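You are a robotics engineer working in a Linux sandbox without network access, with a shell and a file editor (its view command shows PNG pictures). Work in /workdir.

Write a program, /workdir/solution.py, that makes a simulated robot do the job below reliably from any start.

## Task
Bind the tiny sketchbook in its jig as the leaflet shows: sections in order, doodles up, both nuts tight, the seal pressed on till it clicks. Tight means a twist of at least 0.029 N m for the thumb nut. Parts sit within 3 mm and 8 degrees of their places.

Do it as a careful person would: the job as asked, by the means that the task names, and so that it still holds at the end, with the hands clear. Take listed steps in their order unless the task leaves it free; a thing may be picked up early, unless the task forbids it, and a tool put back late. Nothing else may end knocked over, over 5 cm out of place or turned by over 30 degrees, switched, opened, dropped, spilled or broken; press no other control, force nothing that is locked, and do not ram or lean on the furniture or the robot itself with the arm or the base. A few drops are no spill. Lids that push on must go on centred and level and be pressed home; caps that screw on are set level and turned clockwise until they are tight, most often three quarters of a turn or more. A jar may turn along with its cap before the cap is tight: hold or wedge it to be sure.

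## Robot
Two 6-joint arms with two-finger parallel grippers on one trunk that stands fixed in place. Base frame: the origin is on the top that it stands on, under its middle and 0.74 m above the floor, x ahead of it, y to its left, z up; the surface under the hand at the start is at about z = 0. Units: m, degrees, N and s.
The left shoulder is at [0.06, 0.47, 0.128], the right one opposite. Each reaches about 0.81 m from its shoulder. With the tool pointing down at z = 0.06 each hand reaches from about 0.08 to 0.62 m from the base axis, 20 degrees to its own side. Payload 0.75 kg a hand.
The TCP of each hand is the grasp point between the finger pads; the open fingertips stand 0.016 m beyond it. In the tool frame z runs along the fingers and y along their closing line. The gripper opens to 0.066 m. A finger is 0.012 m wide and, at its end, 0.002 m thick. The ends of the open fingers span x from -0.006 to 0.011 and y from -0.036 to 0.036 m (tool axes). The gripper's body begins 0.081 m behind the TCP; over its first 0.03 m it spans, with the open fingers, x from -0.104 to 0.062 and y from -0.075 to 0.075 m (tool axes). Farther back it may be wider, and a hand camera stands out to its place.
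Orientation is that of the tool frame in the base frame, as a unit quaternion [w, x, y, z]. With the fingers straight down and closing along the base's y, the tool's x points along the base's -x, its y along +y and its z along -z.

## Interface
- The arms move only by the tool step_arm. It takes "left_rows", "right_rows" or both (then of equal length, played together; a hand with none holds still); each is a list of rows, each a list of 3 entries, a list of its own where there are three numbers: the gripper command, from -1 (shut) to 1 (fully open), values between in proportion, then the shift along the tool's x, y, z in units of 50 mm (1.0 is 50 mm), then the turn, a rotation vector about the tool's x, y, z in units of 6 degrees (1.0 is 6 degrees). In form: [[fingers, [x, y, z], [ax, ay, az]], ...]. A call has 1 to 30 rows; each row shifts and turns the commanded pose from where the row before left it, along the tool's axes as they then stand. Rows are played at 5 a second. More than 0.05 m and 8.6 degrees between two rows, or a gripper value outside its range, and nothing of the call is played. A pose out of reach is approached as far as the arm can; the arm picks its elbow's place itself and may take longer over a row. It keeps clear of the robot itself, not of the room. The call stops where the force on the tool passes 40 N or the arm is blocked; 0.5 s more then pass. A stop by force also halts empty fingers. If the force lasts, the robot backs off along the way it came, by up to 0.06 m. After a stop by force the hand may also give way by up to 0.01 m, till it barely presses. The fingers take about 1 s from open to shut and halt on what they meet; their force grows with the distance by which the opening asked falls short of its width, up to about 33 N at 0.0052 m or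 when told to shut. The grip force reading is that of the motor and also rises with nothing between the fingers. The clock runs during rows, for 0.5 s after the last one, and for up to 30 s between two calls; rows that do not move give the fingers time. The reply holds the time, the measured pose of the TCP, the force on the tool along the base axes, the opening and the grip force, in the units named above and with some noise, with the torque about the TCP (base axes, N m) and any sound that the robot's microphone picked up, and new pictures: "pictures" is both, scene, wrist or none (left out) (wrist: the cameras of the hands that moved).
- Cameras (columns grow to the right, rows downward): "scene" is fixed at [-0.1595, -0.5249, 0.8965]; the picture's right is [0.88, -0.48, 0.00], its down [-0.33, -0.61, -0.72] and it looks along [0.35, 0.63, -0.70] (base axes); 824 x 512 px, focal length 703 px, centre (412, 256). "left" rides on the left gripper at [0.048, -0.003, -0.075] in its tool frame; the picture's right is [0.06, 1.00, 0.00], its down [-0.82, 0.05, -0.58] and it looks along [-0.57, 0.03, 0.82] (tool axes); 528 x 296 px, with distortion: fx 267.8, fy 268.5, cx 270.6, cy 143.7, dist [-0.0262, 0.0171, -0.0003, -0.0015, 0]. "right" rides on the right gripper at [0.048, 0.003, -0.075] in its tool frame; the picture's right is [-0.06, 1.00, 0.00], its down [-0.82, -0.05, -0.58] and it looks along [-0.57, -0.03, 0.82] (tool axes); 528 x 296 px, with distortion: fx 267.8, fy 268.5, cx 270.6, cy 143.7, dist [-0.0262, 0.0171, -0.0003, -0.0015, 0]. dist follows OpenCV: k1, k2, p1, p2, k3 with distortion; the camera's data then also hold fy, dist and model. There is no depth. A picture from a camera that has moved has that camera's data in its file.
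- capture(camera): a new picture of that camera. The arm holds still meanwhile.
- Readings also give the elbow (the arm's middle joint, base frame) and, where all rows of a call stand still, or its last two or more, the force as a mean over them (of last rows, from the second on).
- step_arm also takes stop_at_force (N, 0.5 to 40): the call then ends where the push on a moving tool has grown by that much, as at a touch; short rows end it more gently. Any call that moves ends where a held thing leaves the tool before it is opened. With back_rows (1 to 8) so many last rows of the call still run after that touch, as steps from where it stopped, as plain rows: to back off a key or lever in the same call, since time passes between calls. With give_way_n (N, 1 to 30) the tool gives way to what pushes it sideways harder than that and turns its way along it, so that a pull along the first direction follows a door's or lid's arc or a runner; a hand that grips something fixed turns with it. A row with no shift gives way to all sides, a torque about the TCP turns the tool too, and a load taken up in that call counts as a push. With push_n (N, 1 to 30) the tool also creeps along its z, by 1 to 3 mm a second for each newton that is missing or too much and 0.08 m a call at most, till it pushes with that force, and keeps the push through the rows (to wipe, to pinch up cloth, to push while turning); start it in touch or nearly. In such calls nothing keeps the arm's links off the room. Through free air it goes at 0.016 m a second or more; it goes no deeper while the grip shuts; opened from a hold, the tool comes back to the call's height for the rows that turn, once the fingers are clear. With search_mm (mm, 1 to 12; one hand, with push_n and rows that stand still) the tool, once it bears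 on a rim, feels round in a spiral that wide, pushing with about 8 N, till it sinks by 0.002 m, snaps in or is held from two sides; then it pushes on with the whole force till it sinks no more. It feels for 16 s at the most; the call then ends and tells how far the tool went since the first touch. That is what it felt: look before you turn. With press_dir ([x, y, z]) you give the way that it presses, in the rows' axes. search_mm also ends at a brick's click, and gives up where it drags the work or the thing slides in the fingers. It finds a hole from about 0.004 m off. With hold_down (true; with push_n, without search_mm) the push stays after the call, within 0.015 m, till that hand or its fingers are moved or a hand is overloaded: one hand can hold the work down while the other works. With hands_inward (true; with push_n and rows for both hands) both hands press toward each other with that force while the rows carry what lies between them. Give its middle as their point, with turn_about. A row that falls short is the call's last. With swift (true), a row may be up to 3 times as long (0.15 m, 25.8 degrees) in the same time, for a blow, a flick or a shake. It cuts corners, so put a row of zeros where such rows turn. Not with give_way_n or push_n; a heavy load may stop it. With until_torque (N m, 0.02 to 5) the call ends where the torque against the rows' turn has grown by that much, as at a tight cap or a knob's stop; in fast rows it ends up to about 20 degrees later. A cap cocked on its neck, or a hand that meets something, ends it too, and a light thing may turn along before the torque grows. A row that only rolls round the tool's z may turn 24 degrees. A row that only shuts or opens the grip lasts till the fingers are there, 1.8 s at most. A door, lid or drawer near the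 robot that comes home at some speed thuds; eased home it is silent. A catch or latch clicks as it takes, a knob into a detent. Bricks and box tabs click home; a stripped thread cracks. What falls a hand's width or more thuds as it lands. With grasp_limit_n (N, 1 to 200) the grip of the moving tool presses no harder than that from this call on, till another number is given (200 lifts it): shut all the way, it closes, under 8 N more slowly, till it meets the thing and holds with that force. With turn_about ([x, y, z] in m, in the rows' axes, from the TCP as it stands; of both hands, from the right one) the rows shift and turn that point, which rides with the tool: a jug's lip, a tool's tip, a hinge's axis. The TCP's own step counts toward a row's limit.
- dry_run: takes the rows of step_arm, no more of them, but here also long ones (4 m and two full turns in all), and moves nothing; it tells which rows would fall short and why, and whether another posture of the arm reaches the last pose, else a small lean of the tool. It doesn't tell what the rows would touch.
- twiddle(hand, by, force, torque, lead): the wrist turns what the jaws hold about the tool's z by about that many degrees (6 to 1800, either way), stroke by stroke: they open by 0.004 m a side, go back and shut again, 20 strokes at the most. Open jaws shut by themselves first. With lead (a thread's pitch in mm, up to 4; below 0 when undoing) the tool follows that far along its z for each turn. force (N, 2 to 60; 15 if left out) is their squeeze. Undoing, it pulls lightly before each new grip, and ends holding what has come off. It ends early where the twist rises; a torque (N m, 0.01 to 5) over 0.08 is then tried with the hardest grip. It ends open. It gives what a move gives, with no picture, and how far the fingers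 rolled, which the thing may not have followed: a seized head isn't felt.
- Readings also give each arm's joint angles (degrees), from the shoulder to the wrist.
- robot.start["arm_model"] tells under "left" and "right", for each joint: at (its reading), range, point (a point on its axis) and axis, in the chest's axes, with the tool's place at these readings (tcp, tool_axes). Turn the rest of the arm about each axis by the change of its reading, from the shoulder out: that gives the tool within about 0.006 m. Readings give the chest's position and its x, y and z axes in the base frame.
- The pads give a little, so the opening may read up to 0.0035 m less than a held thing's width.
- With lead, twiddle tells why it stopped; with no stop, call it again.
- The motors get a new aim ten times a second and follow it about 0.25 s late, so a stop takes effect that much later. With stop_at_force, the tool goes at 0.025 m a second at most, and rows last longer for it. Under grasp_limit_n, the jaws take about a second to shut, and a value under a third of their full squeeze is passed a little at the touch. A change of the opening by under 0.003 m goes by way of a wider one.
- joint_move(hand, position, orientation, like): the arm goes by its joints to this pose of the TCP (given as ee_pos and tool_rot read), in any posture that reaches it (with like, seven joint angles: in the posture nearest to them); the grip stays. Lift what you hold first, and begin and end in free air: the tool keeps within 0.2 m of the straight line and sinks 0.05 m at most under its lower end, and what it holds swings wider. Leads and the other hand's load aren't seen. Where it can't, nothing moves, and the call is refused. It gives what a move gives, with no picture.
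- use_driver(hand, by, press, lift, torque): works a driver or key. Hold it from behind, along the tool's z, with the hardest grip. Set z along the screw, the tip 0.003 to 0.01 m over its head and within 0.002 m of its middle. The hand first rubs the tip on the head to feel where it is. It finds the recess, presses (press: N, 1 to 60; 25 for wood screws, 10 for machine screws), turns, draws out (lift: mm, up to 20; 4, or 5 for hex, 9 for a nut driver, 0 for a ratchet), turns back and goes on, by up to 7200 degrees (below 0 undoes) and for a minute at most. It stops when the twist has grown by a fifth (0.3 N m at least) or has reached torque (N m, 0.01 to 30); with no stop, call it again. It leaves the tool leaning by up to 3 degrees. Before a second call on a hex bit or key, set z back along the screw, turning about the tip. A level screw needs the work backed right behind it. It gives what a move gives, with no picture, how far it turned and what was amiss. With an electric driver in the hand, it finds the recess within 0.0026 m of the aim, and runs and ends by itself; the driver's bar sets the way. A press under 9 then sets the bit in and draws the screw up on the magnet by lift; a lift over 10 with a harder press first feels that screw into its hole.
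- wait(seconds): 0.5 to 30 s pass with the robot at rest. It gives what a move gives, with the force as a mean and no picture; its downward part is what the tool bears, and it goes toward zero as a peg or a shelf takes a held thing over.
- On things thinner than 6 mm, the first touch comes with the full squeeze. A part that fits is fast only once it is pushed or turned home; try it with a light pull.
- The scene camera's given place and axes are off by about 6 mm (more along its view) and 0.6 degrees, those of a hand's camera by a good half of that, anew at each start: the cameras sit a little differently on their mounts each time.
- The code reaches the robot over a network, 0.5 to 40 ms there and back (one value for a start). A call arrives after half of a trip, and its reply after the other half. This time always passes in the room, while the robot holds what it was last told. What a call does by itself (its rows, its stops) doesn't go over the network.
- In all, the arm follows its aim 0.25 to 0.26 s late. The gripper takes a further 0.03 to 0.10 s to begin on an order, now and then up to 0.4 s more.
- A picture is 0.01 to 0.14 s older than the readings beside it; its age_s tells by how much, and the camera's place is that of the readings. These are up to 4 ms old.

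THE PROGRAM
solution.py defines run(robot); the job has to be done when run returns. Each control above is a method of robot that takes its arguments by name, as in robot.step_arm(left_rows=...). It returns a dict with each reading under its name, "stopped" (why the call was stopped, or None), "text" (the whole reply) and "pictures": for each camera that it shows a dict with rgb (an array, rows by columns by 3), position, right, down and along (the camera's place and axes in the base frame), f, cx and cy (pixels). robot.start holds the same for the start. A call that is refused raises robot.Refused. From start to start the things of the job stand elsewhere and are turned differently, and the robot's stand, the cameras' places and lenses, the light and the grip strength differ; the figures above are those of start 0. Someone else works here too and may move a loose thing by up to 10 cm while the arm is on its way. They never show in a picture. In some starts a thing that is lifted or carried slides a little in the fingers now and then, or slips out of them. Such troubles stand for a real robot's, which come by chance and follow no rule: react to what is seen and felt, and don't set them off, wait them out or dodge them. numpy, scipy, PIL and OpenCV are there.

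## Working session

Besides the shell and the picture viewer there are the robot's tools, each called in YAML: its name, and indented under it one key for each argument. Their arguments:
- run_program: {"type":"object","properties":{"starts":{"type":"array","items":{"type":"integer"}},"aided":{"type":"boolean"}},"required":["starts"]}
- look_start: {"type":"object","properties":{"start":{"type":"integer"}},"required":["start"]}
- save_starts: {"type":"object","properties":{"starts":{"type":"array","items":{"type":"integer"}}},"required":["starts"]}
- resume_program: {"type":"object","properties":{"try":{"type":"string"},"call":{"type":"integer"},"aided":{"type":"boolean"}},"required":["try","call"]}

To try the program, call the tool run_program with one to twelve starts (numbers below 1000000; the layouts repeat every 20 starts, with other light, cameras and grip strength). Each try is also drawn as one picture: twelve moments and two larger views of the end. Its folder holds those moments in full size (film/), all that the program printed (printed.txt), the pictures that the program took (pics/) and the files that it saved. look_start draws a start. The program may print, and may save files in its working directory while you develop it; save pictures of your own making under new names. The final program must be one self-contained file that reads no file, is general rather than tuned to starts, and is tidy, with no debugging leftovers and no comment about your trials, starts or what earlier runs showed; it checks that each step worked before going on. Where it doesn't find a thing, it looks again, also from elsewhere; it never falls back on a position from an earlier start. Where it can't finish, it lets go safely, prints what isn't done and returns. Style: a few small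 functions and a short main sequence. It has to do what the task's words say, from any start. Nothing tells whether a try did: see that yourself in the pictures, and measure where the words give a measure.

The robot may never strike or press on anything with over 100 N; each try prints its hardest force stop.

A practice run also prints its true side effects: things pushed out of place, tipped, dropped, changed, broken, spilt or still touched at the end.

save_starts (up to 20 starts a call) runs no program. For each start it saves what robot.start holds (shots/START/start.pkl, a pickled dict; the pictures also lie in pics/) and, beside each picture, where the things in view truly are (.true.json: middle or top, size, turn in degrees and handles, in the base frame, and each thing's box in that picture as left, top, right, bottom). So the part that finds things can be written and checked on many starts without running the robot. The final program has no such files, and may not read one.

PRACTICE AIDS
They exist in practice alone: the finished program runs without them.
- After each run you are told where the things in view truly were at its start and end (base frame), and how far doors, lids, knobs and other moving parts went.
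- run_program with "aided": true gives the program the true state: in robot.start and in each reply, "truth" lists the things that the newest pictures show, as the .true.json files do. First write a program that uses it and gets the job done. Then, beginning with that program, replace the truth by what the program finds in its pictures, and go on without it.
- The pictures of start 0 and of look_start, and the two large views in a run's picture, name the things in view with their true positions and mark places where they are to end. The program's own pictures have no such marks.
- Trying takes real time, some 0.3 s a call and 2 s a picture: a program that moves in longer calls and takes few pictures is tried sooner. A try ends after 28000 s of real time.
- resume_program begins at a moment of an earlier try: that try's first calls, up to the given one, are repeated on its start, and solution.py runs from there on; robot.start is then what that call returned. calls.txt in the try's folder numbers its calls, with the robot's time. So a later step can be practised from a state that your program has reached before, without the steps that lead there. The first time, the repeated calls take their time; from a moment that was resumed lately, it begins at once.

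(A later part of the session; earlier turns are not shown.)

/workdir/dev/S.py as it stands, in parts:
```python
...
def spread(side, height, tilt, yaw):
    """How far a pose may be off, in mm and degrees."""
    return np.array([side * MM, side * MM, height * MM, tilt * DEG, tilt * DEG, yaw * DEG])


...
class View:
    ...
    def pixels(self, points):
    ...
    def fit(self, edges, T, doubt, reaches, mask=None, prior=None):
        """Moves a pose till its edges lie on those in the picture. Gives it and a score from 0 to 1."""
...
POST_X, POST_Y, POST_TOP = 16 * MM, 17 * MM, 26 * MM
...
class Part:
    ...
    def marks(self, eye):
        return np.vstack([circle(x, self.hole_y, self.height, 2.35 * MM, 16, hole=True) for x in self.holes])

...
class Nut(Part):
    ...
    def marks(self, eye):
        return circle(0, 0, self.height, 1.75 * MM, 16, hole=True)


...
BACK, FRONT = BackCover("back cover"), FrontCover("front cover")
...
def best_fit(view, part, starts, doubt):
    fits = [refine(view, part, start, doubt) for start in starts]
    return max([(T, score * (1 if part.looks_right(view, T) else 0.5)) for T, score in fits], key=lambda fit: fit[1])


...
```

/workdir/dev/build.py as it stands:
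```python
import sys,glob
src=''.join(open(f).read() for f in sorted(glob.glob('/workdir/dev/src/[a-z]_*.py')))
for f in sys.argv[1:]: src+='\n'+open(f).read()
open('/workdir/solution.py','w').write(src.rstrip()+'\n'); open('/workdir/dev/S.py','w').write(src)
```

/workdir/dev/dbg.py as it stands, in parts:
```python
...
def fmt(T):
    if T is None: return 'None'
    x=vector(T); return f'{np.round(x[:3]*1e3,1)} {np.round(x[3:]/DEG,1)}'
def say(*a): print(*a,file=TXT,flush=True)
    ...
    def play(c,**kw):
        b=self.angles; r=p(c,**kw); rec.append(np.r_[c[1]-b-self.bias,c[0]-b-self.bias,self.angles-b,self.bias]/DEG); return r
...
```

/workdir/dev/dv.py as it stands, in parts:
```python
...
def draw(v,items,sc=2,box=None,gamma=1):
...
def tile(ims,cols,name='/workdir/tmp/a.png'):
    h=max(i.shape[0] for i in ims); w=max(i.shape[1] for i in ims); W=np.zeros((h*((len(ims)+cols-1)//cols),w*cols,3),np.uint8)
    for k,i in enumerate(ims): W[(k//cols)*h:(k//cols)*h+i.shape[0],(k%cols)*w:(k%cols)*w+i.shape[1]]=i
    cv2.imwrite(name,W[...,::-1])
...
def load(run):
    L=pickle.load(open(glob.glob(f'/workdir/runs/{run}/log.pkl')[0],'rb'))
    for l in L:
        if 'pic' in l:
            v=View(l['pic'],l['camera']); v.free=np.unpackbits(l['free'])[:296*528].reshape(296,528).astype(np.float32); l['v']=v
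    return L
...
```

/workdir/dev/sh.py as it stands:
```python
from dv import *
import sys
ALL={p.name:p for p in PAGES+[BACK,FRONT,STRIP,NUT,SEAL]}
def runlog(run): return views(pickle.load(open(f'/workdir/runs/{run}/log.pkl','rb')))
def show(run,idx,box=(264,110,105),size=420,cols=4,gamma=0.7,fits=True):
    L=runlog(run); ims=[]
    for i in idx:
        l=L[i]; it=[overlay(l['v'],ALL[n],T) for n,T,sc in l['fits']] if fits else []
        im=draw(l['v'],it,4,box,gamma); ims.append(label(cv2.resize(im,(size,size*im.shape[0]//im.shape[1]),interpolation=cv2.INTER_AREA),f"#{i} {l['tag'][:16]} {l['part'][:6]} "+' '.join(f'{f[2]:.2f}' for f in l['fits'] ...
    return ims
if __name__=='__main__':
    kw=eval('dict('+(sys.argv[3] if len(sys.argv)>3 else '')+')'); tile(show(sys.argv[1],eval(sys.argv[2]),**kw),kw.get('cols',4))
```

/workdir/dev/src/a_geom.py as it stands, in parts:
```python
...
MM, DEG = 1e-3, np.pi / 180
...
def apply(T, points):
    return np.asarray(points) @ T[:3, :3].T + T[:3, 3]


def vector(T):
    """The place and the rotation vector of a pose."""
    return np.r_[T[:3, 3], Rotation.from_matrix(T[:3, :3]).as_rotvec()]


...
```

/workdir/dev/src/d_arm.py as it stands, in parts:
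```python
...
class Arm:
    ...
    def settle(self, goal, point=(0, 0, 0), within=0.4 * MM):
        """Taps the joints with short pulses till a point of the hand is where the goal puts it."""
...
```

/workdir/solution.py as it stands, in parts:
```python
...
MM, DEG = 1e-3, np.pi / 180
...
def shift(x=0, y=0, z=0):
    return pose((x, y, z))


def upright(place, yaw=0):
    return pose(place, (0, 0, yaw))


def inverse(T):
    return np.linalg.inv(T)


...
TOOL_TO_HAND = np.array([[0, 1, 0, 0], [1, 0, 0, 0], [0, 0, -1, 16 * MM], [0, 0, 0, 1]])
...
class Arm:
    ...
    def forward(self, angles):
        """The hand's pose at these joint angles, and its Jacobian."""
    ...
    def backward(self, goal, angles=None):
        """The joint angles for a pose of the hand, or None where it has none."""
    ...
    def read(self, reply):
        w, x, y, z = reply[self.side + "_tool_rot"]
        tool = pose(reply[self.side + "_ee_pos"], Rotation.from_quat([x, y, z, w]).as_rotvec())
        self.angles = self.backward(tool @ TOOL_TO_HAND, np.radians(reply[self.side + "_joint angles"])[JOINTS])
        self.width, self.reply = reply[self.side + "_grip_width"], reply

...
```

```bash
cd /workdir; grep -n "STATE grey" runs/014_start1/log.txt; sed -n '/STATE grey/,$p' runs/014_start1/log.txt | grep -v " move " | cut -c1-150 | head -60; echo; grep -E "TROUBLE|STOP|SOUND|STATE" runs/014_start0/log.txt; sed -n '/STATE spine/,$p' runs/014_start0/log.txt | grep -v " move " | cut -c1-150
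```

```text
251:STATE grey 481.0
STATE grey 481.0
#49 look right sight/locate/fetch front cover t=490
  spot front cover [365.4 -50.8  15.1] [-0.1 -0.  -0.1] score 0.77
  c274 fingers 0 -> 49.0 grip 9.0 z 11.1
  held [0.  2.1 4. ] [0. 0. 0.]
  c279 fingers 61 -> 60.8 grip 0.0 z 1.0
#50 look left sight/locate/fetch front cover t=518
  spot front cover [141.5  51.3  -0. ] [-0.  -0.1 44.7] score 0.81
  c285 fingers 0 -> 49.0 grip 8.8 z 0.4
  STOP left stopped in row 5 (left hand): the held thing left the tool; the commanded pose is now the measured one [144.6  49.9  14.7] [ 0.3 -0.5 44.7
TROUBLE the left arm was stopped: stopped in row 5 (left hand): the held thing left the tool; the commanded pose is now the measured one
  c287 fingers 0 -> 28.3 grip 0.1 z 14.7
  c291 fingers 12 -> 12.0 grip 0.2 z 2.1
#51 look left sight/locate/fetch front cover t=538
  spot front cover [145.6  53.    0.4] [-0.  -0.1 45.6] score 0.68
#52 look left sight/locate/fetch front cover t=543
  spot front cover [145.6  52.6  -0.2] [ 0.   0.  45.3] score 0.70
  c298 fingers 0 -> 49.0 grip 8.8 z 0.1
  held [ 0.   3.4 -0.3] [0. 0. 0.]
#53 look left measure/enter/thread/install front cover t=557
  fit front cover [310.8 149.4  69.4] [ 0.3  0.9 -0.3] score 0.74
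  in hand [-0.   3.4 -0.4] [ 0.6 -0.1 -0.3]
  c318 settle err [-3.2 -0.8 -0.1] [-1.   1.4  0.2]
#54 look left measure/thread/install/go front cover t=576
  fit front cover [306.1 145.8  59.2] [6.2 1.1 0.5] score 0.69
  in hand [ 0.   3.9 -0.2] [ 8.1 -1.4  0. ]
TROUBLE the front cover missed the posts
  c321 fingers 0 -> 49.0 grip 8.4 z 59.5
  c325 fingers 61 -> 60.8 grip 0.1 z 2.3
#55 look left sight/locate/fetch front cover t=590
  spot front cover [139.7  47.8   0.1] [ 0.   0.  -0.4] score 0.70
  c330 fingers 0 -> 49.0 grip 9.1 z 0.3
  held [ 0.   3.4 -0.2] [0. 0. 0.]
#56 look left measure/enter/thread/install front cover t=601
  fit front cover [310.3 148.5  69.1] [ 0.1  0.9 -0.3] score 0.70
  in hand [ 0.   3.  -0.3] [ 0.3  0.2 -0.4]
  c350 settle err [-2.6 -1.  -0.1] [-0.9  1.2 -0.1]
#57 look left measure/thread/install/go front cover t=620
  fit front cover [306.5 146.   59.5] [ 6.4  1.3 -0.1] score 0.72
  in hand [-0.   3.4  0.2] [ 7.7 -0.5 -0.1]
TROUBLE the front cover missed the posts
  c353 fingers 0 -> 49.0 grip 8.9 z 59.4
  STOP left stopped in row 11 (left hand): the held thing left the tool; the commanded pose is now the measured one [138.7  46.7  63.4] [-2.   0.9 -0.
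TROUBLE the left arm was stopped: stopped in row 11 (left hand): the held thing left the tool; the commanded pose is now the measured one
  c356 fingers 0 -> 28.8 grip 0.1 z 65.5
  c360 fingers 12 -> 12.0 grip 0.1 z 4.2
#58 look left sight/locate/fetch front cover t=638
  spot front cover [133.2  48.8  -0.1] [0. 0. 5.] score 0.80
  c365 fingers 0 -> 49.0 grip 9.2 z 1.4
  held [ 0.   3.4 -1.4] [0. 0. 0.]
#59 look left measure/enter/thread/install front cover t=650
  fit front cover [310.7 145.1  74. ] [-0.1  0.4  0. ] score 0.79
  in hand [-0.   3.1 -1.4] [0.2 0.3 0.2]
  c385 settle err [-1.1 -0.7  0.6] [-0.9  0.9  0.4]
#60 look left measure/thread/install/go front cover t=669
  fit front cover [309.1 146.7  59.1] [5.2 1.1 0.4] score 0.68
  in hand [ 0.1  3.6 -1.1] [ 6.2 -0.2  0.1]
TROUBLE the front cover missed the posts
  c388 fingers 0 -> 49.0 grip 9.0 z 60.4
  c392 fingers 61 -> 61.0 grip 0.1 z 1.7

STATE cover 145.8
STATE white 180.3
STATE pink 257.3
STATE blue 294.6
STATE yellow 331.4
STATE green 365.2
STATE orange 400.5
STATE grey 439.3
STATE front 473.2
STATE spine 538.9
STATE nut 658.8
STATE spine 538.9
#60 look right sight/locate/fetch thumb nut t=547
  spot thumb nut [415.9 -78.8  13.2] [ 0. -0. -0.] score 0.73
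#61 look right sight/locate/fetch thumb nut t=549
  spot thumb nut [416.1 -78.7  12.8] [-0. -0.  0.] score 0.48
  sighted [416.1 -78.4  12.1] [0. 0. 0.]
  c277 settle err [ 0.2 -0.2 -0.3] [ 0.2 -0.2  0.2]
  c278 fingers 0 -> 11.2 grip 11.4 z 13.5
  held [ 0.   0.4 -1.4] [  -0.   -0. -180.]
  c283 fingers 23 -> 23.4 grip 0.1 z 0.4
#62 look left sight/locate/fetch thumb nut t=576
  sighted None
#63 look left scan/look_around/places/locate thumb nut t=582
#64 look left sight/locate/fetch thumb nut t=588
  spot thumb nut [125.5 117.3  12.7] [ 0. -0.  0.] score 0.22
  sighted None
#65 look right sight/locate/fetch thumb nut t=597
  spot thumb nut [419.2 -19.9  13.1] [0. 0. 0.] score 0.78
#66 look right sight/locate/fetch thumb nut t=600
  spot thumb nut [419.  -20.8  12.7] [-0. -0. -0.] score 0.58
  sighted [419.1 -20.6  13.5] [0. 0. 0.]
  c300 settle err [ 0.1  0.5 -0.2] [ 0.3 -0.4 -0.2]
  c301 fingers 0 -> 11.2 grip 11.3 z 15.0
  held [ 0.  -0.5 -1.4] [  -0.   -0. -180.]
  c306 fingers 23 -> 23.4 grip 0.0 z 1.8
#67 look left sight/locate/fetch thumb nut t=630
  spot thumb nut [137.3  48.1  -0.2] [ 0. -0.  0.] score 0.62
#68 look left sight/locate/fetch thumb nut t=633
  spot thumb nut [137.   47.7  -0.4] [ 0. -0.  0.] score 0.72
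  sighted [137.1  47.4  -1.6] [0. 0. 0.]
  c329 settle err [2.5 1.  0.4] [1.2 0.1 0.7]
  c330 fingers 0 -> 11.2 grip 11.7 z 0.3
  held [ 0.  -0.4 -1.8] [0. 0. 0.]
#69 look left measure/go/run/<module> thumb nut t=659
  fit thumb nut [328.  221.1  73.1] [-0.2 -0.2  2. ] score 0.58
  in hand [ 0.1 -0.3 -1.8] [-0. -0.  0.]
STATE nut 658.8
```

```bash
cd /workdir && ls -l --time-style=full-iso runs/014_start0 runs/014_start1 | cut -c25-100; ls runs/014_start0/pics | wc -l; head -30 runs/014_start0/calls.txt; tail -5 runs/014_start0/calls.txt; nproc; python -c "
import pickle,numpy as np
np.set_printoptions(precision=2,suppress=True,linewidth=200)
for r in ('014_start0','014_start1'):
  S=pickle.load(open(f'runs/{r}/settle.pkl','rb'))
  print(r,[len(s) for s in S])
s=S[8]
print('bias',s[0,18:])
for x in s: print(x[:6],x[6:12],x[12:18])
"; grep settle runs/014_start?/log.txt | cut -c1-100
```

```text
     3551 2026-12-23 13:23:10.900589865 +0000 blue.pkl
     6880 1970-01-01 00:00:00.000000000 +0000 calls.txt
     3551 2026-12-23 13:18:18.013379887 +0000 cover.pkl
     4096 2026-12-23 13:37:03.993851952 +0000 film
  1552871 1970-01-01 00:00:00.000000000 +0000 film.png
     3551 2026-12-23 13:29:49.021011919 +0000 front.pkl
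     3551 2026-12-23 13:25:45.213412321 +0000 green.pkl
     3551 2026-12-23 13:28:27.857443419 +0000 grey.pkl
 34271132 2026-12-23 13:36:06.965854513 +0000 log.pkl
    29270 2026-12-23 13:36:06.937267526 +0000 log.txt
     3704 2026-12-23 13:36:06.937267526 +0000 nut.pkl
     3551 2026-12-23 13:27:02.791138766 +0000 orange.pkl
     4096 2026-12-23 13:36:06.870030152 +0000 pics
     3551 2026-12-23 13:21:52.867895892 +0000 pink.pkl
        0 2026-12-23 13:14:00.945666898 +0000 printed.txt
    14968 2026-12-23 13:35:49.819672693 +0000 settle.pkl
    51320 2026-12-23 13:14:00.384163546 +0000 solution.py
     3552 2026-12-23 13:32:34.387999869 +0000 spine.pkl
     3551 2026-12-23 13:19:24.481705156 +0000 white.pkl
     3551 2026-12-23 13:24:28.520633863 +0000 yellow.pkl



     3551 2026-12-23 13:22:40.576747532 +0000 blue.pkl
     9823 1970-01-01 00:00:00.000000000 +0000 calls.txt
     3551 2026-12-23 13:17:21.162496740 +0000 cover.pkl
     4096 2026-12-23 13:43:28.689834676 +0000 film
  1518429 1970-01-01 00:00:00.000000000 +0000 film.png
     3551 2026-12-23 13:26:17.826273388 +0000 green.pkl
     3552 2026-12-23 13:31:00.009462433 +0000 grey.pkl
 34270191 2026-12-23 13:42:28.565837376 +0000 log.pkl
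    34171 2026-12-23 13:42:28.533837377 +0000 log.txt
     3551 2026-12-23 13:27:51.917510605 +0000 orange.pkl
     4096 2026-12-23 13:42:28.438491654 +0000 pics
     3551 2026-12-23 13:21:24.250021092 +0000 pink.pkl
      609 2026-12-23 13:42:28.533837377 +0000 printed.txt
    35172 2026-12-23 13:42:16.426954433 +0000 settle.pkl
    51320 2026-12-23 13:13:59.480780312 +0000 solution.py
     3551 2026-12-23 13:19:02.644737131 +0000 white.pkl
     3551 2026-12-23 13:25:09.850183226 +0000 yellow.pkl
146
1 3.7 s step_arm
2 4.4 s step_arm
3 8.4 s step_arm
4 9.1 s step_arm
5 14.2 s step_arm
6 14.9 s step_arm
7 19.4 s step_arm
8 20.2 s step_arm
9 25.5 s step_arm
10 26.3 s step_arm
11 30.6 s step_arm
12 31.3 s step_arm
13 34.4 s step_arm
14 38.8 s step_arm
15 39.5 s step_arm
16 41.7 s step_arm
17 43.8 s step_arm
18 44.5 s step_arm
19 47.0 s step_arm
20 50.3 s step_arm
21 51.1 s step_arm
22 54.0 s step_arm
23 54.7 s step_arm
24 60.0 s step_arm
25 60.8 s step_arm
26 63.3 s step_arm
27 64.0 s step_arm
28 68.2 s step_arm
29 69.0 s step_arm
30 71.7 s step_arm
331 651.3 s step_arm
332 653.0 s step_arm
333 654.5 s step_arm
334 658.1 s step_arm
335 658.8 s step_arm
2
014_start0 [5, 3, 16, 4, 1, 2, 6, 11, 6, 1, 1, 3, 16]
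014_start1 [2, 16, 16, 8, 16, 2, 16, 16, 16, 16, 16, 9, 16, 15]
bias [-0.08 -0.28 -0.22  0.39  0.07  0.03]
[-0.27 -0.08  0.11 -0.09 -0.   -0.75] [-0.6  -1.15  0.46 -0.25 -0.   -1.39] [-0.32 -0.04  0.08  1.   -0.15 -1.12]
[ 0.05  0.    0.03 -1.09  0.17  0.37] [ 0.31  0.    0.4  -1.28  0.69  0.65] [-0.08  0.01 -0.06  0.16  0.26 -0.3 ]
[ 0.13 -0.06  0.09 -1.25 -0.1   0.67] [ 0.42 -1.15  0.53 -1.47 -0.36  1.  ] [ 0.06  0.05 -0.07 -0.27 -0.08  0.65]
[ 0.07 -0.1   0.15 -0.98 -0.    0.  ] [ 0.38 -1.3   0.67 -1.23 -0.    0.  ] [-0.04 -0.02  0.08  0.13 -0.06 -0.58]
[ 0.11 -0.08  0.08 -1.11 -0.    0.6 ] [ 0.45 -1.33  0.64 -1.39 -0.    0.94] [ 0.02 -0.01 -0.01 -0.13  0.03  0.31]
[ 0.09 -0.08  0.09 -0.98 -0.    0.29] [ 0.46 -1.43  0.72 -1.29 -0.    0.69] [-0.04 -0.01  0.01  0.   -0.   -0.04]
[ 0.13 -0.07  0.08 -0.98 -0.    0.33] [ 0.53 -1.53  0.79 -1.32 -0.    0.78] [-0.03 -0.04  0.08  0.09 -0.28 -0.07]
[ 0.16  0.   -0.   -1.08  0.3   0.41] [ 0.59  0.   -0.   -1.45  0.77  0.91] [ 0.04  0.02  0.02 -0.06  0.43  0.15]
[ 0.12 -0.05 -0.   -1.02 -0.13  0.  ] [ 0.58 -1.52 -0.   -1.42 -0.41  0.  ] [ 0.01 -0.1   0.26  0.06 -0.62 -0.19]
[ 0.11  0.05 -0.27 -1.08  0.49  0.45] [ 0.59  1.26 -1.22 -1.51  0.87  1.  ] [ 0.07  0.13 -0.15 -0.09  0.26  0.19]
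[ 0.04 -0.07 -0.12 -0.99  0.23  0.  ] [ 0.54 -1.52 -1.15 -1.45  0.67  0.  ] [-0.01 -0.3  -0.1   0.07  0.04 -0.11]
[ 0.05  0.22 -0.   -1.06  0.18  0.36] [ 0.58  1.38 -0.   -1.55  0.68  0.96] [ 0.07  0.36  0.15 -0.14  0.2   0.12]
[-0.   -0.14 -0.17 -0.91 -0.    0.  ] [-0.   -1.45 -1.21 -1.43 -0.    0.  ] [-0.03 -0.07 -0.56  0.05  0.16 -0.04]
[-0.   -0.07  0.39 -0.96 -0.18  0.27] [-0.   -1.42  1.1  -1.51 -0.44  0.92] [-0.05 -0.14  0.5   0.01 -0.36  0.26]
[ 0.06  0.07 -0.11 -0.97  0.19  0.  ] [ 0.57  1.16 -1.   -1.55  0.68  0.  ] [ 0.05  0.08 -0.2  -0.    0.12 -0.11]
[-0.    0.    0.08 -0.96  0.07  0.  ] [-0.    0.    0.73 -1.56  0.6   0.  ] [-0.05 -0.08  0.29  0.05  0.14 -0.16]
runs/014_start0/log.txt:  c57 settle err [ 0.3  0.2 -0.2] [ 0.5  0.4 -0.3]
runs/014_start0/log.txt:  c73 settle err [ 0.1  0.4 -0.5] [-0.1 -0.2 -0. ]
runs/014_start0/log.txt:  c115 settle err [-0.6  1.1 -0.8] [ 0.9  0.4 -0.1]
runs/014_start0/log.txt:  c134 settle err [ 0.3 -0.  -0.7] [ 0.7 -0.2 -0.2]
runs/014_start0/log.txt:  c151 settle err [0.2 0.1 0.4] [ 0.4  0.1 -0.2]
runs/014_start0/log.txt:  c168 settle err [-0.   0.4 -0.2] [ 0.4 -0.2 -0.3]
runs/014_start0/log.txt:  c189 settle err [-0.3 -0.1  0.3] [ 0.  -0.6 -0.2]
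runs/014_start0/log.txt:  c215 settle err [-0.2  0.1  0.6] [ 0.5  0.  -0.3]
runs/014_start0/log.txt:  c236 settle err [ 0.  0. -0.] [0.6 0.2 0. ]
runs/014_start0/log.txt:  c264 settle err [-0.1  0.1  0.3] [ 0.  -0.1  0.1]
runs/014_start0/log.txt:  c277 settle err [ 0.2 -0.2 -0.3] [ 0.2 -0.2  0.2]
runs/014_start0/log.txt:  c300 settle err [ 0.1  0.5 -0.2] [ 0.3 -0.4 -0.2]
runs/014_start0/log.txt:  c329 settle err [2.5 1.  0.4] [1.2 0.1 0.7]
runs/014_start1/log.txt:  c46 settle err [-0.2 -0.   0.4] [ 0.3 -0.   0.2]
runs/014_start1/log.txt:  c75 settle err [ 0.7  0.8 -0.6] [ 0.7 -0.7  0.3]
runs/014_start1/log.txt:  c117 settle err [-0.2 -0.1 -0.3] [ 0.4 -0.4  0.2]
runs/014_start1/log.txt:  c140 settle err [0.2 0.4 0.5] [ 0.7 -0.6  0.1]
runs/014_start1/log.txt:  c182 settle err [ 0.7  0.9 -0.4] [ 0.4 -0.6 -0. ]
runs/014_start1/log.txt:  c199 settle err [-0.2 -0.  -0.4] [ 0.5 -0.1 -0.3]
runs/014_start1/log.txt:  c230 settle err [ 0.4  0.2 -0.1] [ 0.5 -0.5 -0.4]
runs/014_start1/log.txt:  c262 settle err [-0.5 -0.  -0.4] [ 0.1 -0.3  0. ]
runs/014_start1/log.txt:  c318 settle err [-3.2 -0.8 -0.1] [-1.   1.4  0.2]
runs/014_start1/log.txt:  c350 settle err [-2.6 -1.  -0.1] [-0.9  1.2 -0.1]
runs/014_start1/log.txt:  c385 settle err [-1.1 -0.7  0.6] [-0.9  0.9  0.4]
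runs/014_start1/log.txt:  c410 settle err [ 0.1 -0.4 -0.2] [-0.6  0.6  0.2]
runs/014_start1/log.txt:  c442 settle err [ 0.2 -0.3 -0.1] [-0.6  0.6 -0.1]
runs/014_start1/log.txt:  c473 settle err [-0.3 -0.2 -0.2] [-0.7  0.8 -0. ]
```

```bash
cd /workdir && for d in runs/010_* runs/011_* runs/012_* runs/013_*; do echo $d $(stat -c %y $d/solution.py | cut -c12-19) $(stat -c %y $d/log.pkl | cut -c12-19) $(tail -1 $d/calls.txt); done; python -c "
import pickle,numpy as np
np.set_printoptions(precision=2,suppress=True,linewidth=200)
for r in ('014_start0','014_start1'):
  S=pickle.load(open(f'runs/{r}/settle.pkl','rb'))
  for s in S:
    if len(s): print(s[0,18:], len(s))
  print()
"; sed -n '/STATE grey/,$p' runs/014_start1/log.txt | grep "move l" | cut -c1-120 | head -24; ps aux --sort=-%cpu | head -5 | cut -c1-150
```

```text
runs/010_start19 09:38:23 09:42:34 92 158.1 s step_arm
runs/010_start21 09:38:24 09:42:48 97 164.5 s step_arm
runs/010_start24 09:38:55 09:43:32 97 165.2 s step_arm
runs/010_start25 09:38:22 09:42:57 97 169.2 s step_arm
runs/010_start28 09:38:24 09:42:57 97 168.0 s step_arm
runs/010_start34 09:38:55 09:43:18 92 158.6 s step_arm
runs/010_start37 09:38:54 09:43:34 97 169.8 s step_arm
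runs/011_start0 12:33:06 12:42:17 158 353.2 s step_arm
runs/011_start1 12:33:05 12:40:51 142 286.3 s step_arm
runs/011_start8 12:33:07 12:35:29 36 93.3 s step_arm
runs/012_start8 12:44:48 12:45:28 103 7.6 s dry_run
runs/013_start1 12:47:54 12:54:45 150 320.0 s step_arm
runs/013_start4 12:47:53 12:51:03 54 129.3 s step_arm
runs/013_start8 12:47:55 12:58:52 236 503.7 s step_arm
[-0.17 -0.4  -0.09  0.63 -0.15 -0.15] 5
[-0.09 -0.34  0.01  0.63 -0.18 -0.13] 3
[-0.16 -0.45 -0.03  0.63  0.01 -0.28] 16
[-0.18 -0.43 -0.04  0.63 -0.12 -0.35] 4
[-0.18 -0.5  -0.12  0.66 -0.09 -0.28] 1
[-0.21 -0.37 -0.03  0.66 -0.09 -0.46] 2
[-0.22 -0.44 -0.17  0.66 -0.09 -0.46] 6
[-0.22 -0.76  0.08  0.66 -0.15 -0.46] 11
[-0.22 -0.73  0.11  0.66 -0.07 -0.46] 6
[-0.22 -0.76 -0.02  0.72 -0.01 -0.59] 1
[ 0.08 -0.6   0.17  0.84 -0.33 -0.14] 1
[ 0.07 -0.89  0.58  0.84 -0.57  0.04] 3
[-0.39 -0.95  0.11  0.83 -0.07 -0.52] 16

[-0.12 -0.33 -0.12  0.29  0.1  -0.11] 2
[-0.09 -0.36  0.09  0.29 -0.11 -0.21] 16
[-0.19 -0.39  0.09  0.29 -0.08 -0.34] 16
[-0.29 -0.28  0.05  0.29 -0.05 -0.48] 8
[-0.28 -0.45  0.02  0.29 -0.13 -0.38] 16
[-0.14 -0.4   0.12  0.36 -0.25 -0.36] 2
[-0.14 -0.39  0.    0.36 -0.03 -0.36] 16
[-0.18 -0.61  0.54  0.39 -0.28 -0.29] 16
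[-0.08 -0.28 -0.22  0.39  0.07  0.03] 16
[ 0.07 -0.18 -0.4   0.19  0.24  0.12] 16
[-0.03 -0.13  0.39  0.16 -0.5   0.11] 16
[-0.01 -0.18  0.48 -0.08 -0.58  0.  ] 9
[ 0.02 -0.04  0.35 -0.08 -0.53  0.06] 16
[-0.07 -0.07  0.43  0.09 -0.6  -0.02] 15

  c270 move l to [280.  239.4 110. ] [0. 0. 0.] err [-1.1  0.6 -0.5] [-0.2 -0.1 -0.1] F [-1.5  2.  -2.9] w 66.1
  c276 move l to [280.  338.5 110. ] [ 0.   0.  -0.1] err [-2.4 -0.6 -0.2] [-0.3 -0.1  0. ] F [-0.9 -0.3  0.3] w 66.1
  c282 move l to [141.3  51.1  33. ] [ 0.   0.  44.9] err [ 2.6 -1.8 -2.6] [ 0.2 -0.7 -0.2] F [-1.   4.7 -1. ] w 66.1
  c284 move l to [142.9  49.9  -2. ] [-0.  -0.1 44.7] err [ 1.3 -1.6  2.6] [-0.1 -0.2 -1. ] F [ 0.9 -0.3  9.9] w 65.5
  c288 move l to [144.8  49.4  26.7] [ 0.2 -0.4 44.7] err [0.3 0.3 0.6] [ 0.2  0.5 -0.1] F [-0.4 -1.  -0.3] w 2.8
  c289 move l to [140.   45.2  25.4] [0. 0. 0.] err [1.3 1.7 1.5] [-0.1  0.4  0. ] F [ 0.  -0.1 -1.2] w 0.0
  c290 move l to [140.   45.2   0.4] [0. 0. 0.] err [1.4 0.1 1.8] [-0.4  0.3  0. ] F [ 0.1 -1.6  3.4] w 0.0
  c292 move l to [140.8  44.2  27.1] [-0.7  0.3  0. ] err [-0.2 -1.3 -2.8] [-0.1  0.2 -0.2] F [ 1.1 -9.4 -1.6] w 12.0
  c293 move l to [141.4  51.1  33. ] [0. 0. 0.] err [ 0.5  0.9 -0.3] [-0.2  0.4  0.1] F [-1.1  2.8 -0.3] w 66.1
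  c295 move l to [144.8  53.7  33.4] [-0.  -0.1 45.6] err [ 1.3 -0.7  0.6] [0.2 0.4 0.3] F [ 2.2 -4.5  0.2] w 66.1
  c297 move l to [147.   51.2  -2.2] [ 0.   0.  45.3] err [-0.8  0.1  2.4] [-0.   0.4  0. ] F [ 0.4 -3.9  3. ] w 66.1
  c299 move l to [147.   51.2  17.8] [ 0.   0.  45.3] err [-0.3  1.1 -1. ] [ 0.2  0.5 -0.1] F [-1.1  3.2 -3.8] w 49.0
  c300 move l to [311.5 144.7  72.3] [ 0.  0. -0.] err [-0.6  1.3 -2.7] [-0.3  0.9 -0. ] F [-1.7  4.  -3.3] w 49.0
  c302 move l to [311.8 144.3  64.9] [-0.8 -0.2  0.3] err [-1.4 -1.9  0.2] [-0.7  0.6  0.5] F [-0.4  1.8 -0.2] w 49.0
  c319 move l to [307.8 144.4  57.3] [-1.   1.9  0.5] err [-1.7 -2.6  2.1] [-0.9  0.6  0.1] F [ 3.6 -4.7  3.2] w 49.0
  c322 move l to [306.2 141.9  71.5] [-1.9  2.5  0.6] err [-2.  -1.5 -0.5] [-0.5  0.6  0.3] F [ 0.6 -1.9 -1.3] w 49.0
  c323 move l to [140.   46.1  25.8] [-8.1  1.4 -0. ] err [-0.4 -3.4  3.1] [-0.5  0.3  0.6] F [ 0.1  4.1 -0.9] w 49.0
  c324 move l to [140.   46.1   0.8] [-8.1  1.4 -0. ] err [-0.1 -1.7  1.1] [-0.4  0.1 -0. ] F [ 1.4 -6.7  3.5] w 49.0
  c326 move l to [134.7  44.7  27.3] [-8.3  1.7 -0.3] err [ 0.3 -0.8 -1.4] [-0.3  0.2  0.4] F [ 2.4 -9.  -1.1] w 60.8
  c327 move l to [139.9  49.5  33. ] [ 0.  0. -0.] err [-1.9  0.6  0.8] [-0.3  0.2  0. ] F [-0.2  2.5 -2.7] w 65.8
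  c329 move l to [139.7  45.8  -1.9] [ 0.   0.  -0.4] err [-1.1 -0.9  2.3] [-0.2  0.3  0.3] F [-1.2  5.   0. ] w 65.8
  c331 move l to [139.7  45.8  18.1] [ 0.   0.  -0.4] err [-0.7 -1.2 -1.8] [0.1 0.3 0.5] F [ 1.8 -7.1 -1.9] w 49.0
  c332 move l to [311.5 144.6  72.2] [ 0.  0. -0.] err [-1.2  0.9 -2.9] [-0.2  0.7  0. ] F [-0.9  0.3 -2.4] w 49.0
  c334 move l to [311.7 144.7  64.8] [-0.6 -0.4  0.3] err [-2.3 -1.  -0.8] [-0.5  0.8  0.4] F [ 2.3 -1.7 -0.4] w 49.0
USER       PID %CPU %MEM    VSZ   RSS TTY      STAT START   TIME COMMAND
agent     4411  2.0  0.0   5740  3000 ?        S    13:45   0:00 bash /dev/fd/3
root      3137  0.3  0.0      0     0 ?        I    11:53   0:24 [kdamond.0]
root         1  0.2  0.3  65676 13148 ?        S<Ll 07:25   1:03 /process_api --firecracker-init --addr 0.0.0.0:2024 --max-ws-buffer-size 32768 --bloc
```

```bash
cd /workdir && head -c 1500 runs/012_start8/printed.txt; grep -l joint_move dev/*.py runs/*/solution.py | head; cat > dev/x4.py <<'E'
def tool_args(arm,q):
    T=arm.forward(q)[0]@inverse(TOOL_TO_HAND); x,y,z,w=Rotation.from_matrix(T[:3,:3]).as_quat()
    return dict(hand=arm.side,position=T[:3,3].tolist(),orientation=[w,x,y,z])
def go(robot):
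    L=Arm(robot,'left')
    say(robot.dry_run(left_rows=[[1,[0,0,0],[0,0,0]]])['text'])
    def probe(P):
        q=L.backward(P); out=[]
        for s in (1,-1,1,-1):
            L.play(list(np.linspace(L.aim,q+s*2*DEG,max(3,int(np.abs(L.aim-q).max()/(2*DEG))+2))[1:])+list(np.linspace(q+s*2*DEG,q,4)[1:])+[q])
            out.append((q-L.angles)/DEG)
        out=np.array(out); say('probe',fmt(P),'bias',out.mean(0),'fric',(out[1::2].mean(0)-out[::2].mean(0))/2)
    A,B,C=upright((0.31,0.2,0.1)),upright((0.3,0.45,0.1)),upright((0.14,0.05,0.07))
    for P in (B,A,C): probe(P)
    for S in (C@shift(z=0.02),B@shift(z=0.02)):
        q=L.backward(S); t=L.reply['time']
        r=robot.joint_move(**tool_args(L,q)); L.read(r); L.aim=q; say('joint_move',r['time']-t,(q-L.angles)/DEG,r['text'][-200:])
        L.play([q,q]); say('still',(q-L.angles)/DEG)
        for P in (B,A,C): probe(P)
E
cd dev; python build.py dbg.py x4.py
```

```text
dev/e4.py
runs/006_start1/solution.py
```

run_program:
  starts: [0]

```text
start 0: the program ran to its end; ended at 105 s after 43 calls; force stops 0; side effects: none; picture: runs/015_start0/film.png
truly, at the start (base frame, m): back cover middle [0.174, 0.239, 0.013], turned -176.0 degrees; page section middle [0.355, 0.429, 0.016], turned -86.0 degrees; page section middle [0.247, -0.146, 0.016], turned -95.0 degrees; page section middle [0.266, 0.501, 0.016], turned -86.0 degrees; page section middle [0.253, -0.068, 0.016], turned -95.0 degrees; page section middle [0.361, 0.351, 0.016], turned -86.0 degrees; page section middle [0.277, 0.345, 0.016], turned -86.0 degrees; page section middle [0.259, 0.01, 0.016], turned -95.0 degrees; front cover middle [0.343, 0.003, 0.018], turned -95.0 degrees; spine strip middle [0.331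, -0.152, 0.017], turned -95.0 degrees; thumb nut middle [0.413, -0.021, 0.017], turned -95.0 degrees; thumb nut middle [0.409, -0.08, 0.017], turned -95.0 degrees; round seal middle [0.404, -0.14, 0.016], turned -95.0 degrees; yellow t-shirt middle [0.311, -0.379, 0.037], its own corners (two of the hem, then the upper outer ends) [[0.23, -0.334, 0.002], [0.398, -0.31, 0.012], [0.376, -0.364, 0.001], [0.276, -0.38, 0.001]], the middle of its top edge [0.398, -0.439, 0.006], 19% lying open; binding parts board middle [0.345, 0.428, 0.008], turned -86.0 degrees; binding jig middle [0.31, 0.2, 0.02], turned -90.0 degrees
truly, at the end (base frame, m): back cover middle [0.174, 0.239, 0.013], turned -176.0 degrees; page section middle [0.355, 0.429, 0.016], turned -86.0 degrees; page section middle [0.247, -0.146, 0.016], turned -95.0 degrees; page section middle [0.266, 0.501, 0.016], turned -86.0 degrees; page section middle [0.253, -0.068, 0.016], turned -95.0 degrees; page section middle [0.361, 0.351, 0.016], turned -86.0 degrees; page section middle [0.277, 0.345, 0.016], turned -86.0 degrees; page section middle [0.259, 0.01, 0.016], turned -95.0 degrees; front cover middle [0.343, 0.003, 0.018], turned -95.0 degrees; spine strip middle [0.331, -0.152, 0.017], turned -95.0 degrees; thumb nut middle [0.413, -0.021, 0.017], turned -95.0 degrees; thumb nut middle [0.409, -0.08, 0.017], turned -95.0 degrees; round seal middle [0.404, -0.14, 0.016], turned -95.0 degrees; yellow t-shirt middle [0.311, -0.379, 0.037], its own corners (two of the hem, then the upper outer ends) [[0.23, -0.334, 0.002], [0.398, -0.31, 0.012], [0.376, -0.364, 0.001], [0.276, -0.38, 0.001]], the middle of its top edge [0.398, -0.439, 0.006], 19% lying open; binding jig middle [0.31, 0.2, 0.02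], turned -90.0 degrees; binding parts board middle [0.327, -0.074, 0.008], turned -95.0 degrees
```

```bash
cd /workdir && cat runs/015_start0/log.txt | cut -c1-400
```

```text
every row is in reach
probe [300. 450. 100.] [0. 0. 0.] bias [-0.041  0.148 -0.049  0.148 -0.131 -0.117] fric [0.162 0.419 0.48  0.16  0.126 0.122]
probe [310. 200. 100.] [0. 0. 0.] bias [-0.141 -0.394 -0.129  0.817 -0.228 -0.551] fric [0.14  0.68  0.431 0.126 0.234 0.223]
probe [140.  50.  70.] [0. 0. 0.] bias [ 0.01  -0.893 -0.215  0.794 -0.194 -0.164] fric [0.135 0.752 0.344 0.128 0.247 0.133]
joint_move 0.8000000000000043 [ 0.114 -1.413 -1.066  0.248  0.379 -0.131] ght_joint angles: [0.1, -3.8, 0.0, 99.3, 0.1, 85.2, 0.1]
right_elbow: [0.0997, -0.4699, 0.4308]
chest position: [0.0001, -0.0001, 0.128]
chest axes: [[1.0, 0.0, 0.0], [0.0, 1.0, 0.0], [0.0, 0.0, 1.0]]
still [ 0.068 -1.341 -1.092  0.314  0.427 -0.199]
probe [300. 450. 100.] [0. 0. 0.] bias [-0.047 -0.315 -0.551  0.091 -0.036 -0.142] fric [0.055 0.518 0.466 0.201 0.22  0.078]
probe [310. 200. 100.] [0. 0. 0.] bias [-0.048 -0.829 -0.413  0.03  -0.106 -0.26 ] fric [0.146 0.633 0.425 0.15  0.169 0.051]
probe [140.  50.  70.] [0. 0. 0.] bias [-0.007 -1.119 -0.261  0.024 -0.162 -0.075] fric [0.074 0.796 0.366 0.215 0.298 0.013]
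joint_move 2.200000000000003 [-0.194 -0.749 -0.07   0.298  0.307 -0.129] right_joint angles: [0.1, -3.8, 0.0, 99.3, 0.1, 85.2, 0.1]
right_elbow: [0.0991, -0.47, 0.4311]
chest position: [0.0001, -0.0001, 0.128]
chest axes: [[1.0, 0.0, 0.0], [0.0, 1.0, 0.0], [0.0, 0.0, 1.0]]
still [-0.188 -0.815 -0.055  0.283  0.196 -0.118]
probe [300. 450. 100.] [0. 0. 0.] bias [-0.039 -0.396 -0.531  0.042 -0.053 -0.033] fric [ 0.124  0.495  0.413  0.228  0.132 -0.027]
probe [310. 200. 100.] [0. 0. 0.] bias [-0.084 -0.854 -0.406  0.089 -0.035 -0.157] fric [ 0.273  0.566  0.498 -0.03   0.171  0.406]
probe [140.  50.  70.] [0. 0. 0.] bias [-0.045 -0.989 -0.4    0.039 -0.129 -0.037] fric [0.1   0.695 0.604 0.181 0.011 0.174]
```

```bash
cd /workdir && sed -n '/#61 look/,$p' runs/014_start1/log.txt | grep -A3 -E "settle" | cut -c1-130 | head -24; grep -A1 "inspect" runs/014_start?/log.txt | grep " fit " | cut -c10-110; cd dev;  python sh.py 014_start1 "[48,62,63,65,66]" "size=400,cols=3"; cp ../tmp/a.png ../tmp/b.png; python sh.py 014_start0 "[52,53,54,57,58,59]" "size=400,cols=3"
```

```text
  c410 settle err [ 0.1 -0.4 -0.2] [-0.6  0.6  0.2]
  c411 move l to [311.1 144.9  57.8] [ 0.5  0.3 -0.1] err [-0.3 -0.8  3. ] [-0.4 -0.1  0.2] F [-0.7  2.1  1.5] w 49.0
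#63 look left measure/thread/install/go front cover t=707
  fit front cover [310.5 147.5  60.3] [2.6 0.1 0.1] score 0.74
--
  c442 settle err [ 0.2 -0.3 -0.1] [-0.6  0.6 -0.1]
  c443 move l to [311.2 146.3  58.5] [-0.7  0.5  0. ] err [-0.7 -1.3  1.1] [-0.4  0.2  0.1] F [-0.3  0.   0.2] w 49.0
#66 look left measure/thread/install/go front cover t=751
  fit front cover [310.5 147.4  58.4] [8.4 0.5 0.3] score 0.64
--
  c473 settle err [-0.3 -0.2 -0.2] [-0.7  0.8 -0. ]
  c474 move l to [310.7 146.1  57.2] [0.2 0.9 0.1] err [-0.4 -1.4  1.6] [-0.4  0.2 -0.1] F [-2.8  1.6 -2. ] w 49.0
#69 look left measure/thread/install/go front cover t=794
  fit front cover [310.2 147.3  58.5] [8.  0.1 0.1] score 0.65
start0/log.txt-  fit back cover [311.5 202.6  35.1] [ 0.2 -0.   1.6] score 0.83
start0/log.txt-  fit white section [312.  203.7  37.8] [0.  0.  1.7] score 0.87
start0/log.txt-  fit pink section [311.4 204.5  40. ] [ 0.8 -0.3  2. ] score 0.86
start0/log.txt-  fit blue section [312.5 204.   41.2] [0.2 1.  2.1] score 0.85
start0/log.txt-  fit yellow section [311.9 203.7  42.9] [0.6 0.9 1.7] score 0.85
start0/log.txt-  fit green section [312.4 204.4  44.8] [0.7 0.1 1.9] score 0.83
start0/log.txt-  fit orange section [312.3 203.8  46.1] [0.4 1.4 1.7] score 0.82
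start0/log.txt-  fit grey section [312.1 203.5  47.7] [0.6 0.1 1.6] score 0.82
start0/log.txt-  fit front cover [311.9 203.   48.8] [0.7 0.5 1. ] score 0.68
start0/log.txt-  fit spine strip [311.9 220.   51.7] [-2.1  0.5  1.3] score 0.67
start1/log.txt-  fit back cover [311.5 148.   34.4] [-0.3 -0.  -0. ] score 0.84
start1/log.txt-  fit white section [312.1 148.9  37.8] [ 0.2 -0.8  0.4] score 0.86
start1/log.txt-  fit pink section [312.3 149.9  39.4] [0.1 0.7 0.8] score 0.94
start1/log.txt-  fit blue section [312.1 150.6  41.3] [ 0.3 -1.6  0.3] score 0.83
start1/log.txt-  fit yellow section [312.6 149.3  42.8] [0.1 0.4 1.3] score 0.88
start1/log.txt-  fit green section [311.8 149.9  45.1] [ 0.5 -1.8  0.5] score 0.75
start1/log.txt-  fit orange section [311.7 149.8  46.2] [ 0.2  0.1 -0.2] score 0.94
start1/log.txt-  fit grey section [310.8 149.5  47.6] [-0.   0.8  1. ] score 0.84
```

View /workdir/tmp/b.png

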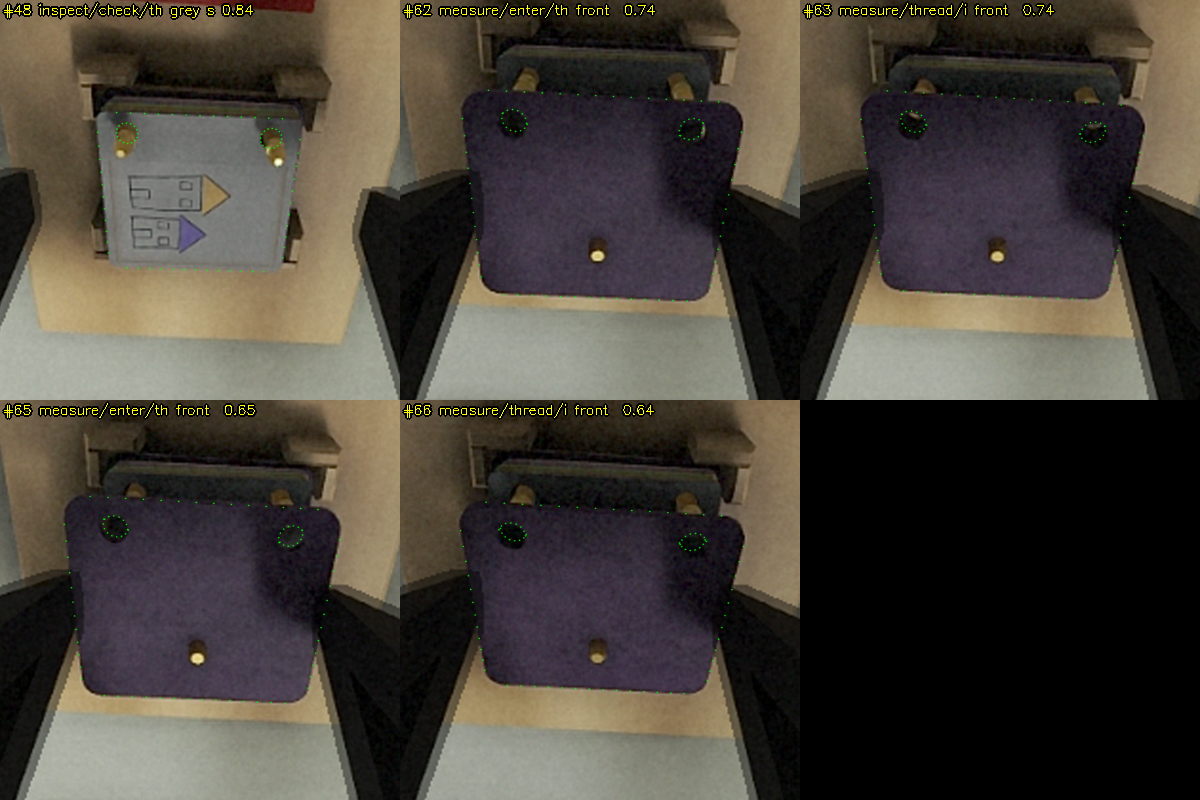

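View /workdir/tmp/a.png

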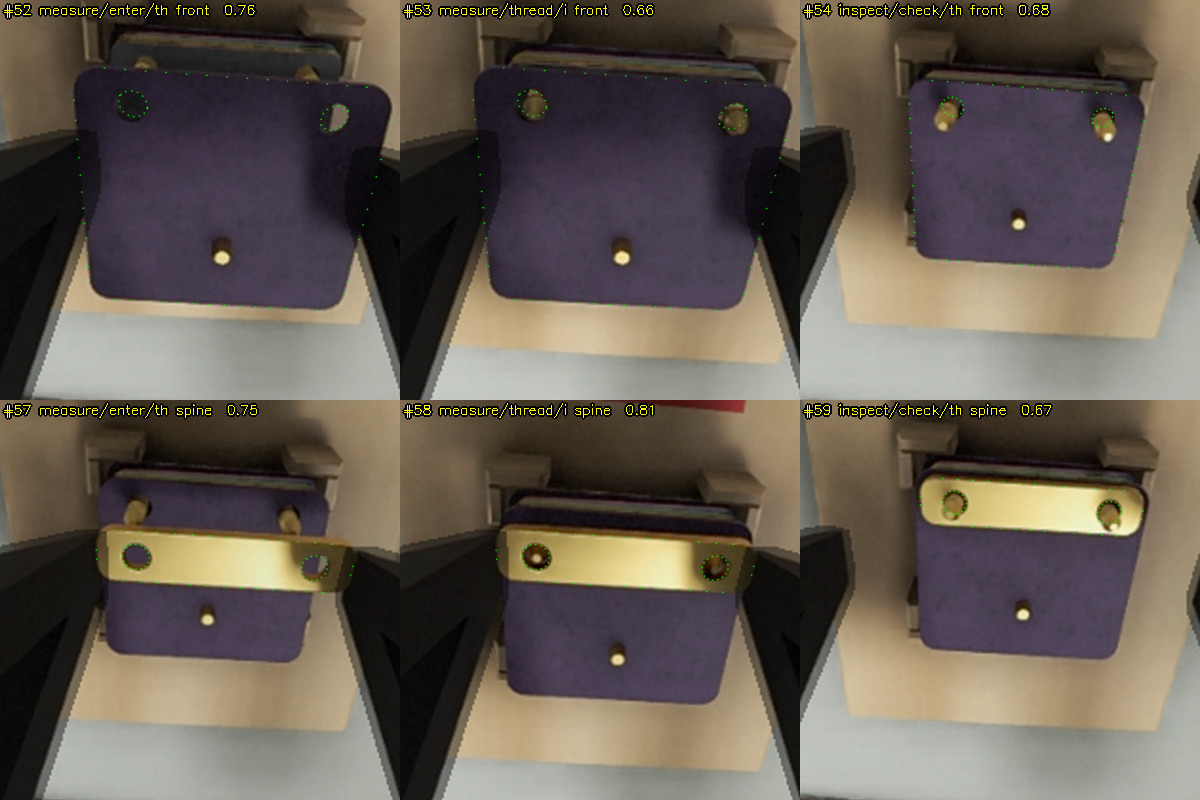

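```bash
cd /workdir/dev && cat > t22.py <<'E'
from sh import *
ims=[]
for run in ('014_start0','014_start1'):
    L=runlog(run); S=pickle.load(open(f'/workdir/runs/{run}/cover.pkl','rb'))['bench']; book=S['book']; print(run,fmt(S['jig']),fmt(book))
    for i,l in enumerate(L):
        if 'inspect' in l['tag']:
            v=l['v']; out=[]
            if 'back' in l['part']: print('  z-fixed',fmt(best_fit(v,BACK,[book],spread(2,0.1,0.1,2))[0]))
            for d in ((0,0),(1,1),(-1,-1)):
                T=book@shift(d[0]*MM,d[1]*MM); e=BACK.marks(apply(inverse(T),v.camera[:3,3]))
                F,s=v.fit(e,T,spread(2,0.1,0.1,2),(4,3,2,1.5)); x=vector(F); out.append(f'{x[0]/MM:.1f} {x[1]/MM:.1f} {x[5]/DEG:.1f} s{s:.2f}')
            print(i,l['part'][:5],' | '.join(out),fmt(l['fits'][0][1]))
            if run[-1]=='0':
                u=v.pixels(apply(F,[(0,POST_Y,0.02)]))[0]
                im=draw(v,[(v.pixels(apply(F,e[:,:3])),(0,255,0))],5,None,0.8); ims.append(im[int((u[1]-20)*5):int((u[1]+16)*5),int((u[0]-55)*5):int((u[0]+55)*5)])
tile(ims,2)
E
python t22.py
```

```text
014_start0 [311.5 202.1   0. ] [0.  0.  1.2] [311.5 202.6  36. ] [0.  0.  1.6]
  z-fixed [311.4 202.9  36. ] [0.  0.  1.5]
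21 back  311.5 202.8 1.7 s0.81 | 311.5 202.8 1.7 s0.78 | 311.6 202.6 2.4 s0.70 [311.5 202.6  35.1] [ 0.2 -0.   1.6]
25 white 311.8 202.9 1.4 s0.50 | 311.8 202.9 1.5 s0.50 | 309.5 201.2 0.5 s0.33 [312.  203.7  37.8] [0.  0.  1.7]
30 pink  311.0 202.7 2.4 s0.69 | 311.5 204.1 0.3 s0.12 | 311.0 202.7 2.4 s0.67 [311.4 204.5  40. ] [ 0.8 -0.3  2. ]
34 blue  311.9 202.6 2.3 s0.51 | 311.7 202.8 1.5 s0.60 | 309.7 201.1 0.5 s0.33 [312.5 204.   41.2] [0.2 1.  2.1]
38 yello 311.7 202.7 1.6 s0.72 | 311.7 202.7 1.5 s0.66 | 311.9 202.6 2.6 s0.60 [311.9 203.7  42.9] [0.6 0.9 1.7]
42 green 312.2 203.0 2.4 s0.50 | 312.2 203.5 1.3 s0.47 | 309.8 201.2 -0.2 s0.44 [312.4 204.4  44.8] [0.7 0.1 1.9]
46 orang 312.1 203.2 1.6 s0.64 | 312.1 203.1 1.6 s0.67 | 310.1 201.6 0.9 s0.45 [312.3 203.8  46.1] [0.4 1.4 1.7]
50 grey  311.8 202.6 1.0 s0.78 | 311.8 202.7 0.9 s0.48 | 311.9 202.6 1.4 s0.37 [312.1 203.5  47.7] [0.6 0.1 1.6]
54 front 311.4 203.3 1.6 s0.82 | 311.3 203.3 1.6 s0.78 | 311.4 203.3 1.6 s0.82 [311.9 203.   48.8] [0.7 0.5 1. ]
59 spine 312.3 202.3 1.6 s0.53 | 312.3 202.3 1.7 s0.62 | 310.4 201.6 1.1 s0.20 [311.9 220.   51.7] [-2.1  0.5  1.3]
014_start1 [311.4 148.3   0. ] [ 0.   0.  -0.1] [311.5 148.   36. ] [ 0.  0. -0.]
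  z-fixed [311.4 148.9  36. ] [0.  0.  0.4]
18 back  311.5 148.7 0.3 s0.85 | 311.4 148.7 -0.3 s0.85 | 311.4 148.6 -0.3 s0.42 [311.5 148.   34.4] [-0.3 -0.  -0. ]
22 white 311.5 148.0 0.0 s0.52 | 311.5 148.2 0.3 s0.75 | 311.6 148.1 0.9 s0.64 [312.1 148.9  37.8] [ 0.2 -0.8  0.4]
27 pink  311.9 148.5 1.2 s0.65 | 311.9 149.1 0.2 s0.34 | 311.1 148.7 1.1 s0.21 [312.3 149.9  39.4] [0.1 0.7 0.8]
31 blue  312.1 148.9 1.0 s0.76 | 312.1 148.9 1.0 s0.79 | 309.7 147.4 0.2 s0.38 [312.1 150.6  41.3] [ 0.3 -1.6  0.3]
36 yello 312.1 148.2 0.4 s0.54 | 312.2 148.2 1.1 s0.50 | 310.2 147.5 -0.2 s0.18 [312.6 149.3  42.8] [0.1 0.4 1.3]
40 green 312.0 148.3 1.2 s0.73 | 312.5 149.3 0.9 s0.37 | 309.2 146.7 -1.0 s0.48 [311.8 149.9  45.1] [ 0.5 -1.8  0.5]
44 orang 311.9 148.0 1.3 s0.80 | 312.2 149.5 0.4 s0.38 | 311.8 147.9 1.0 s0.79 [311.7 149.8  46.2] [ 0.2  0.1 -0.2]
48 grey  310.8 149.0 -0.1 s0.67 | 311.1 150.1 -0.4 s0.58 | 311.1 148.7 0.9 s0.80 [310.8 149.5  47.6] [-0.   0.8  1. ]
```

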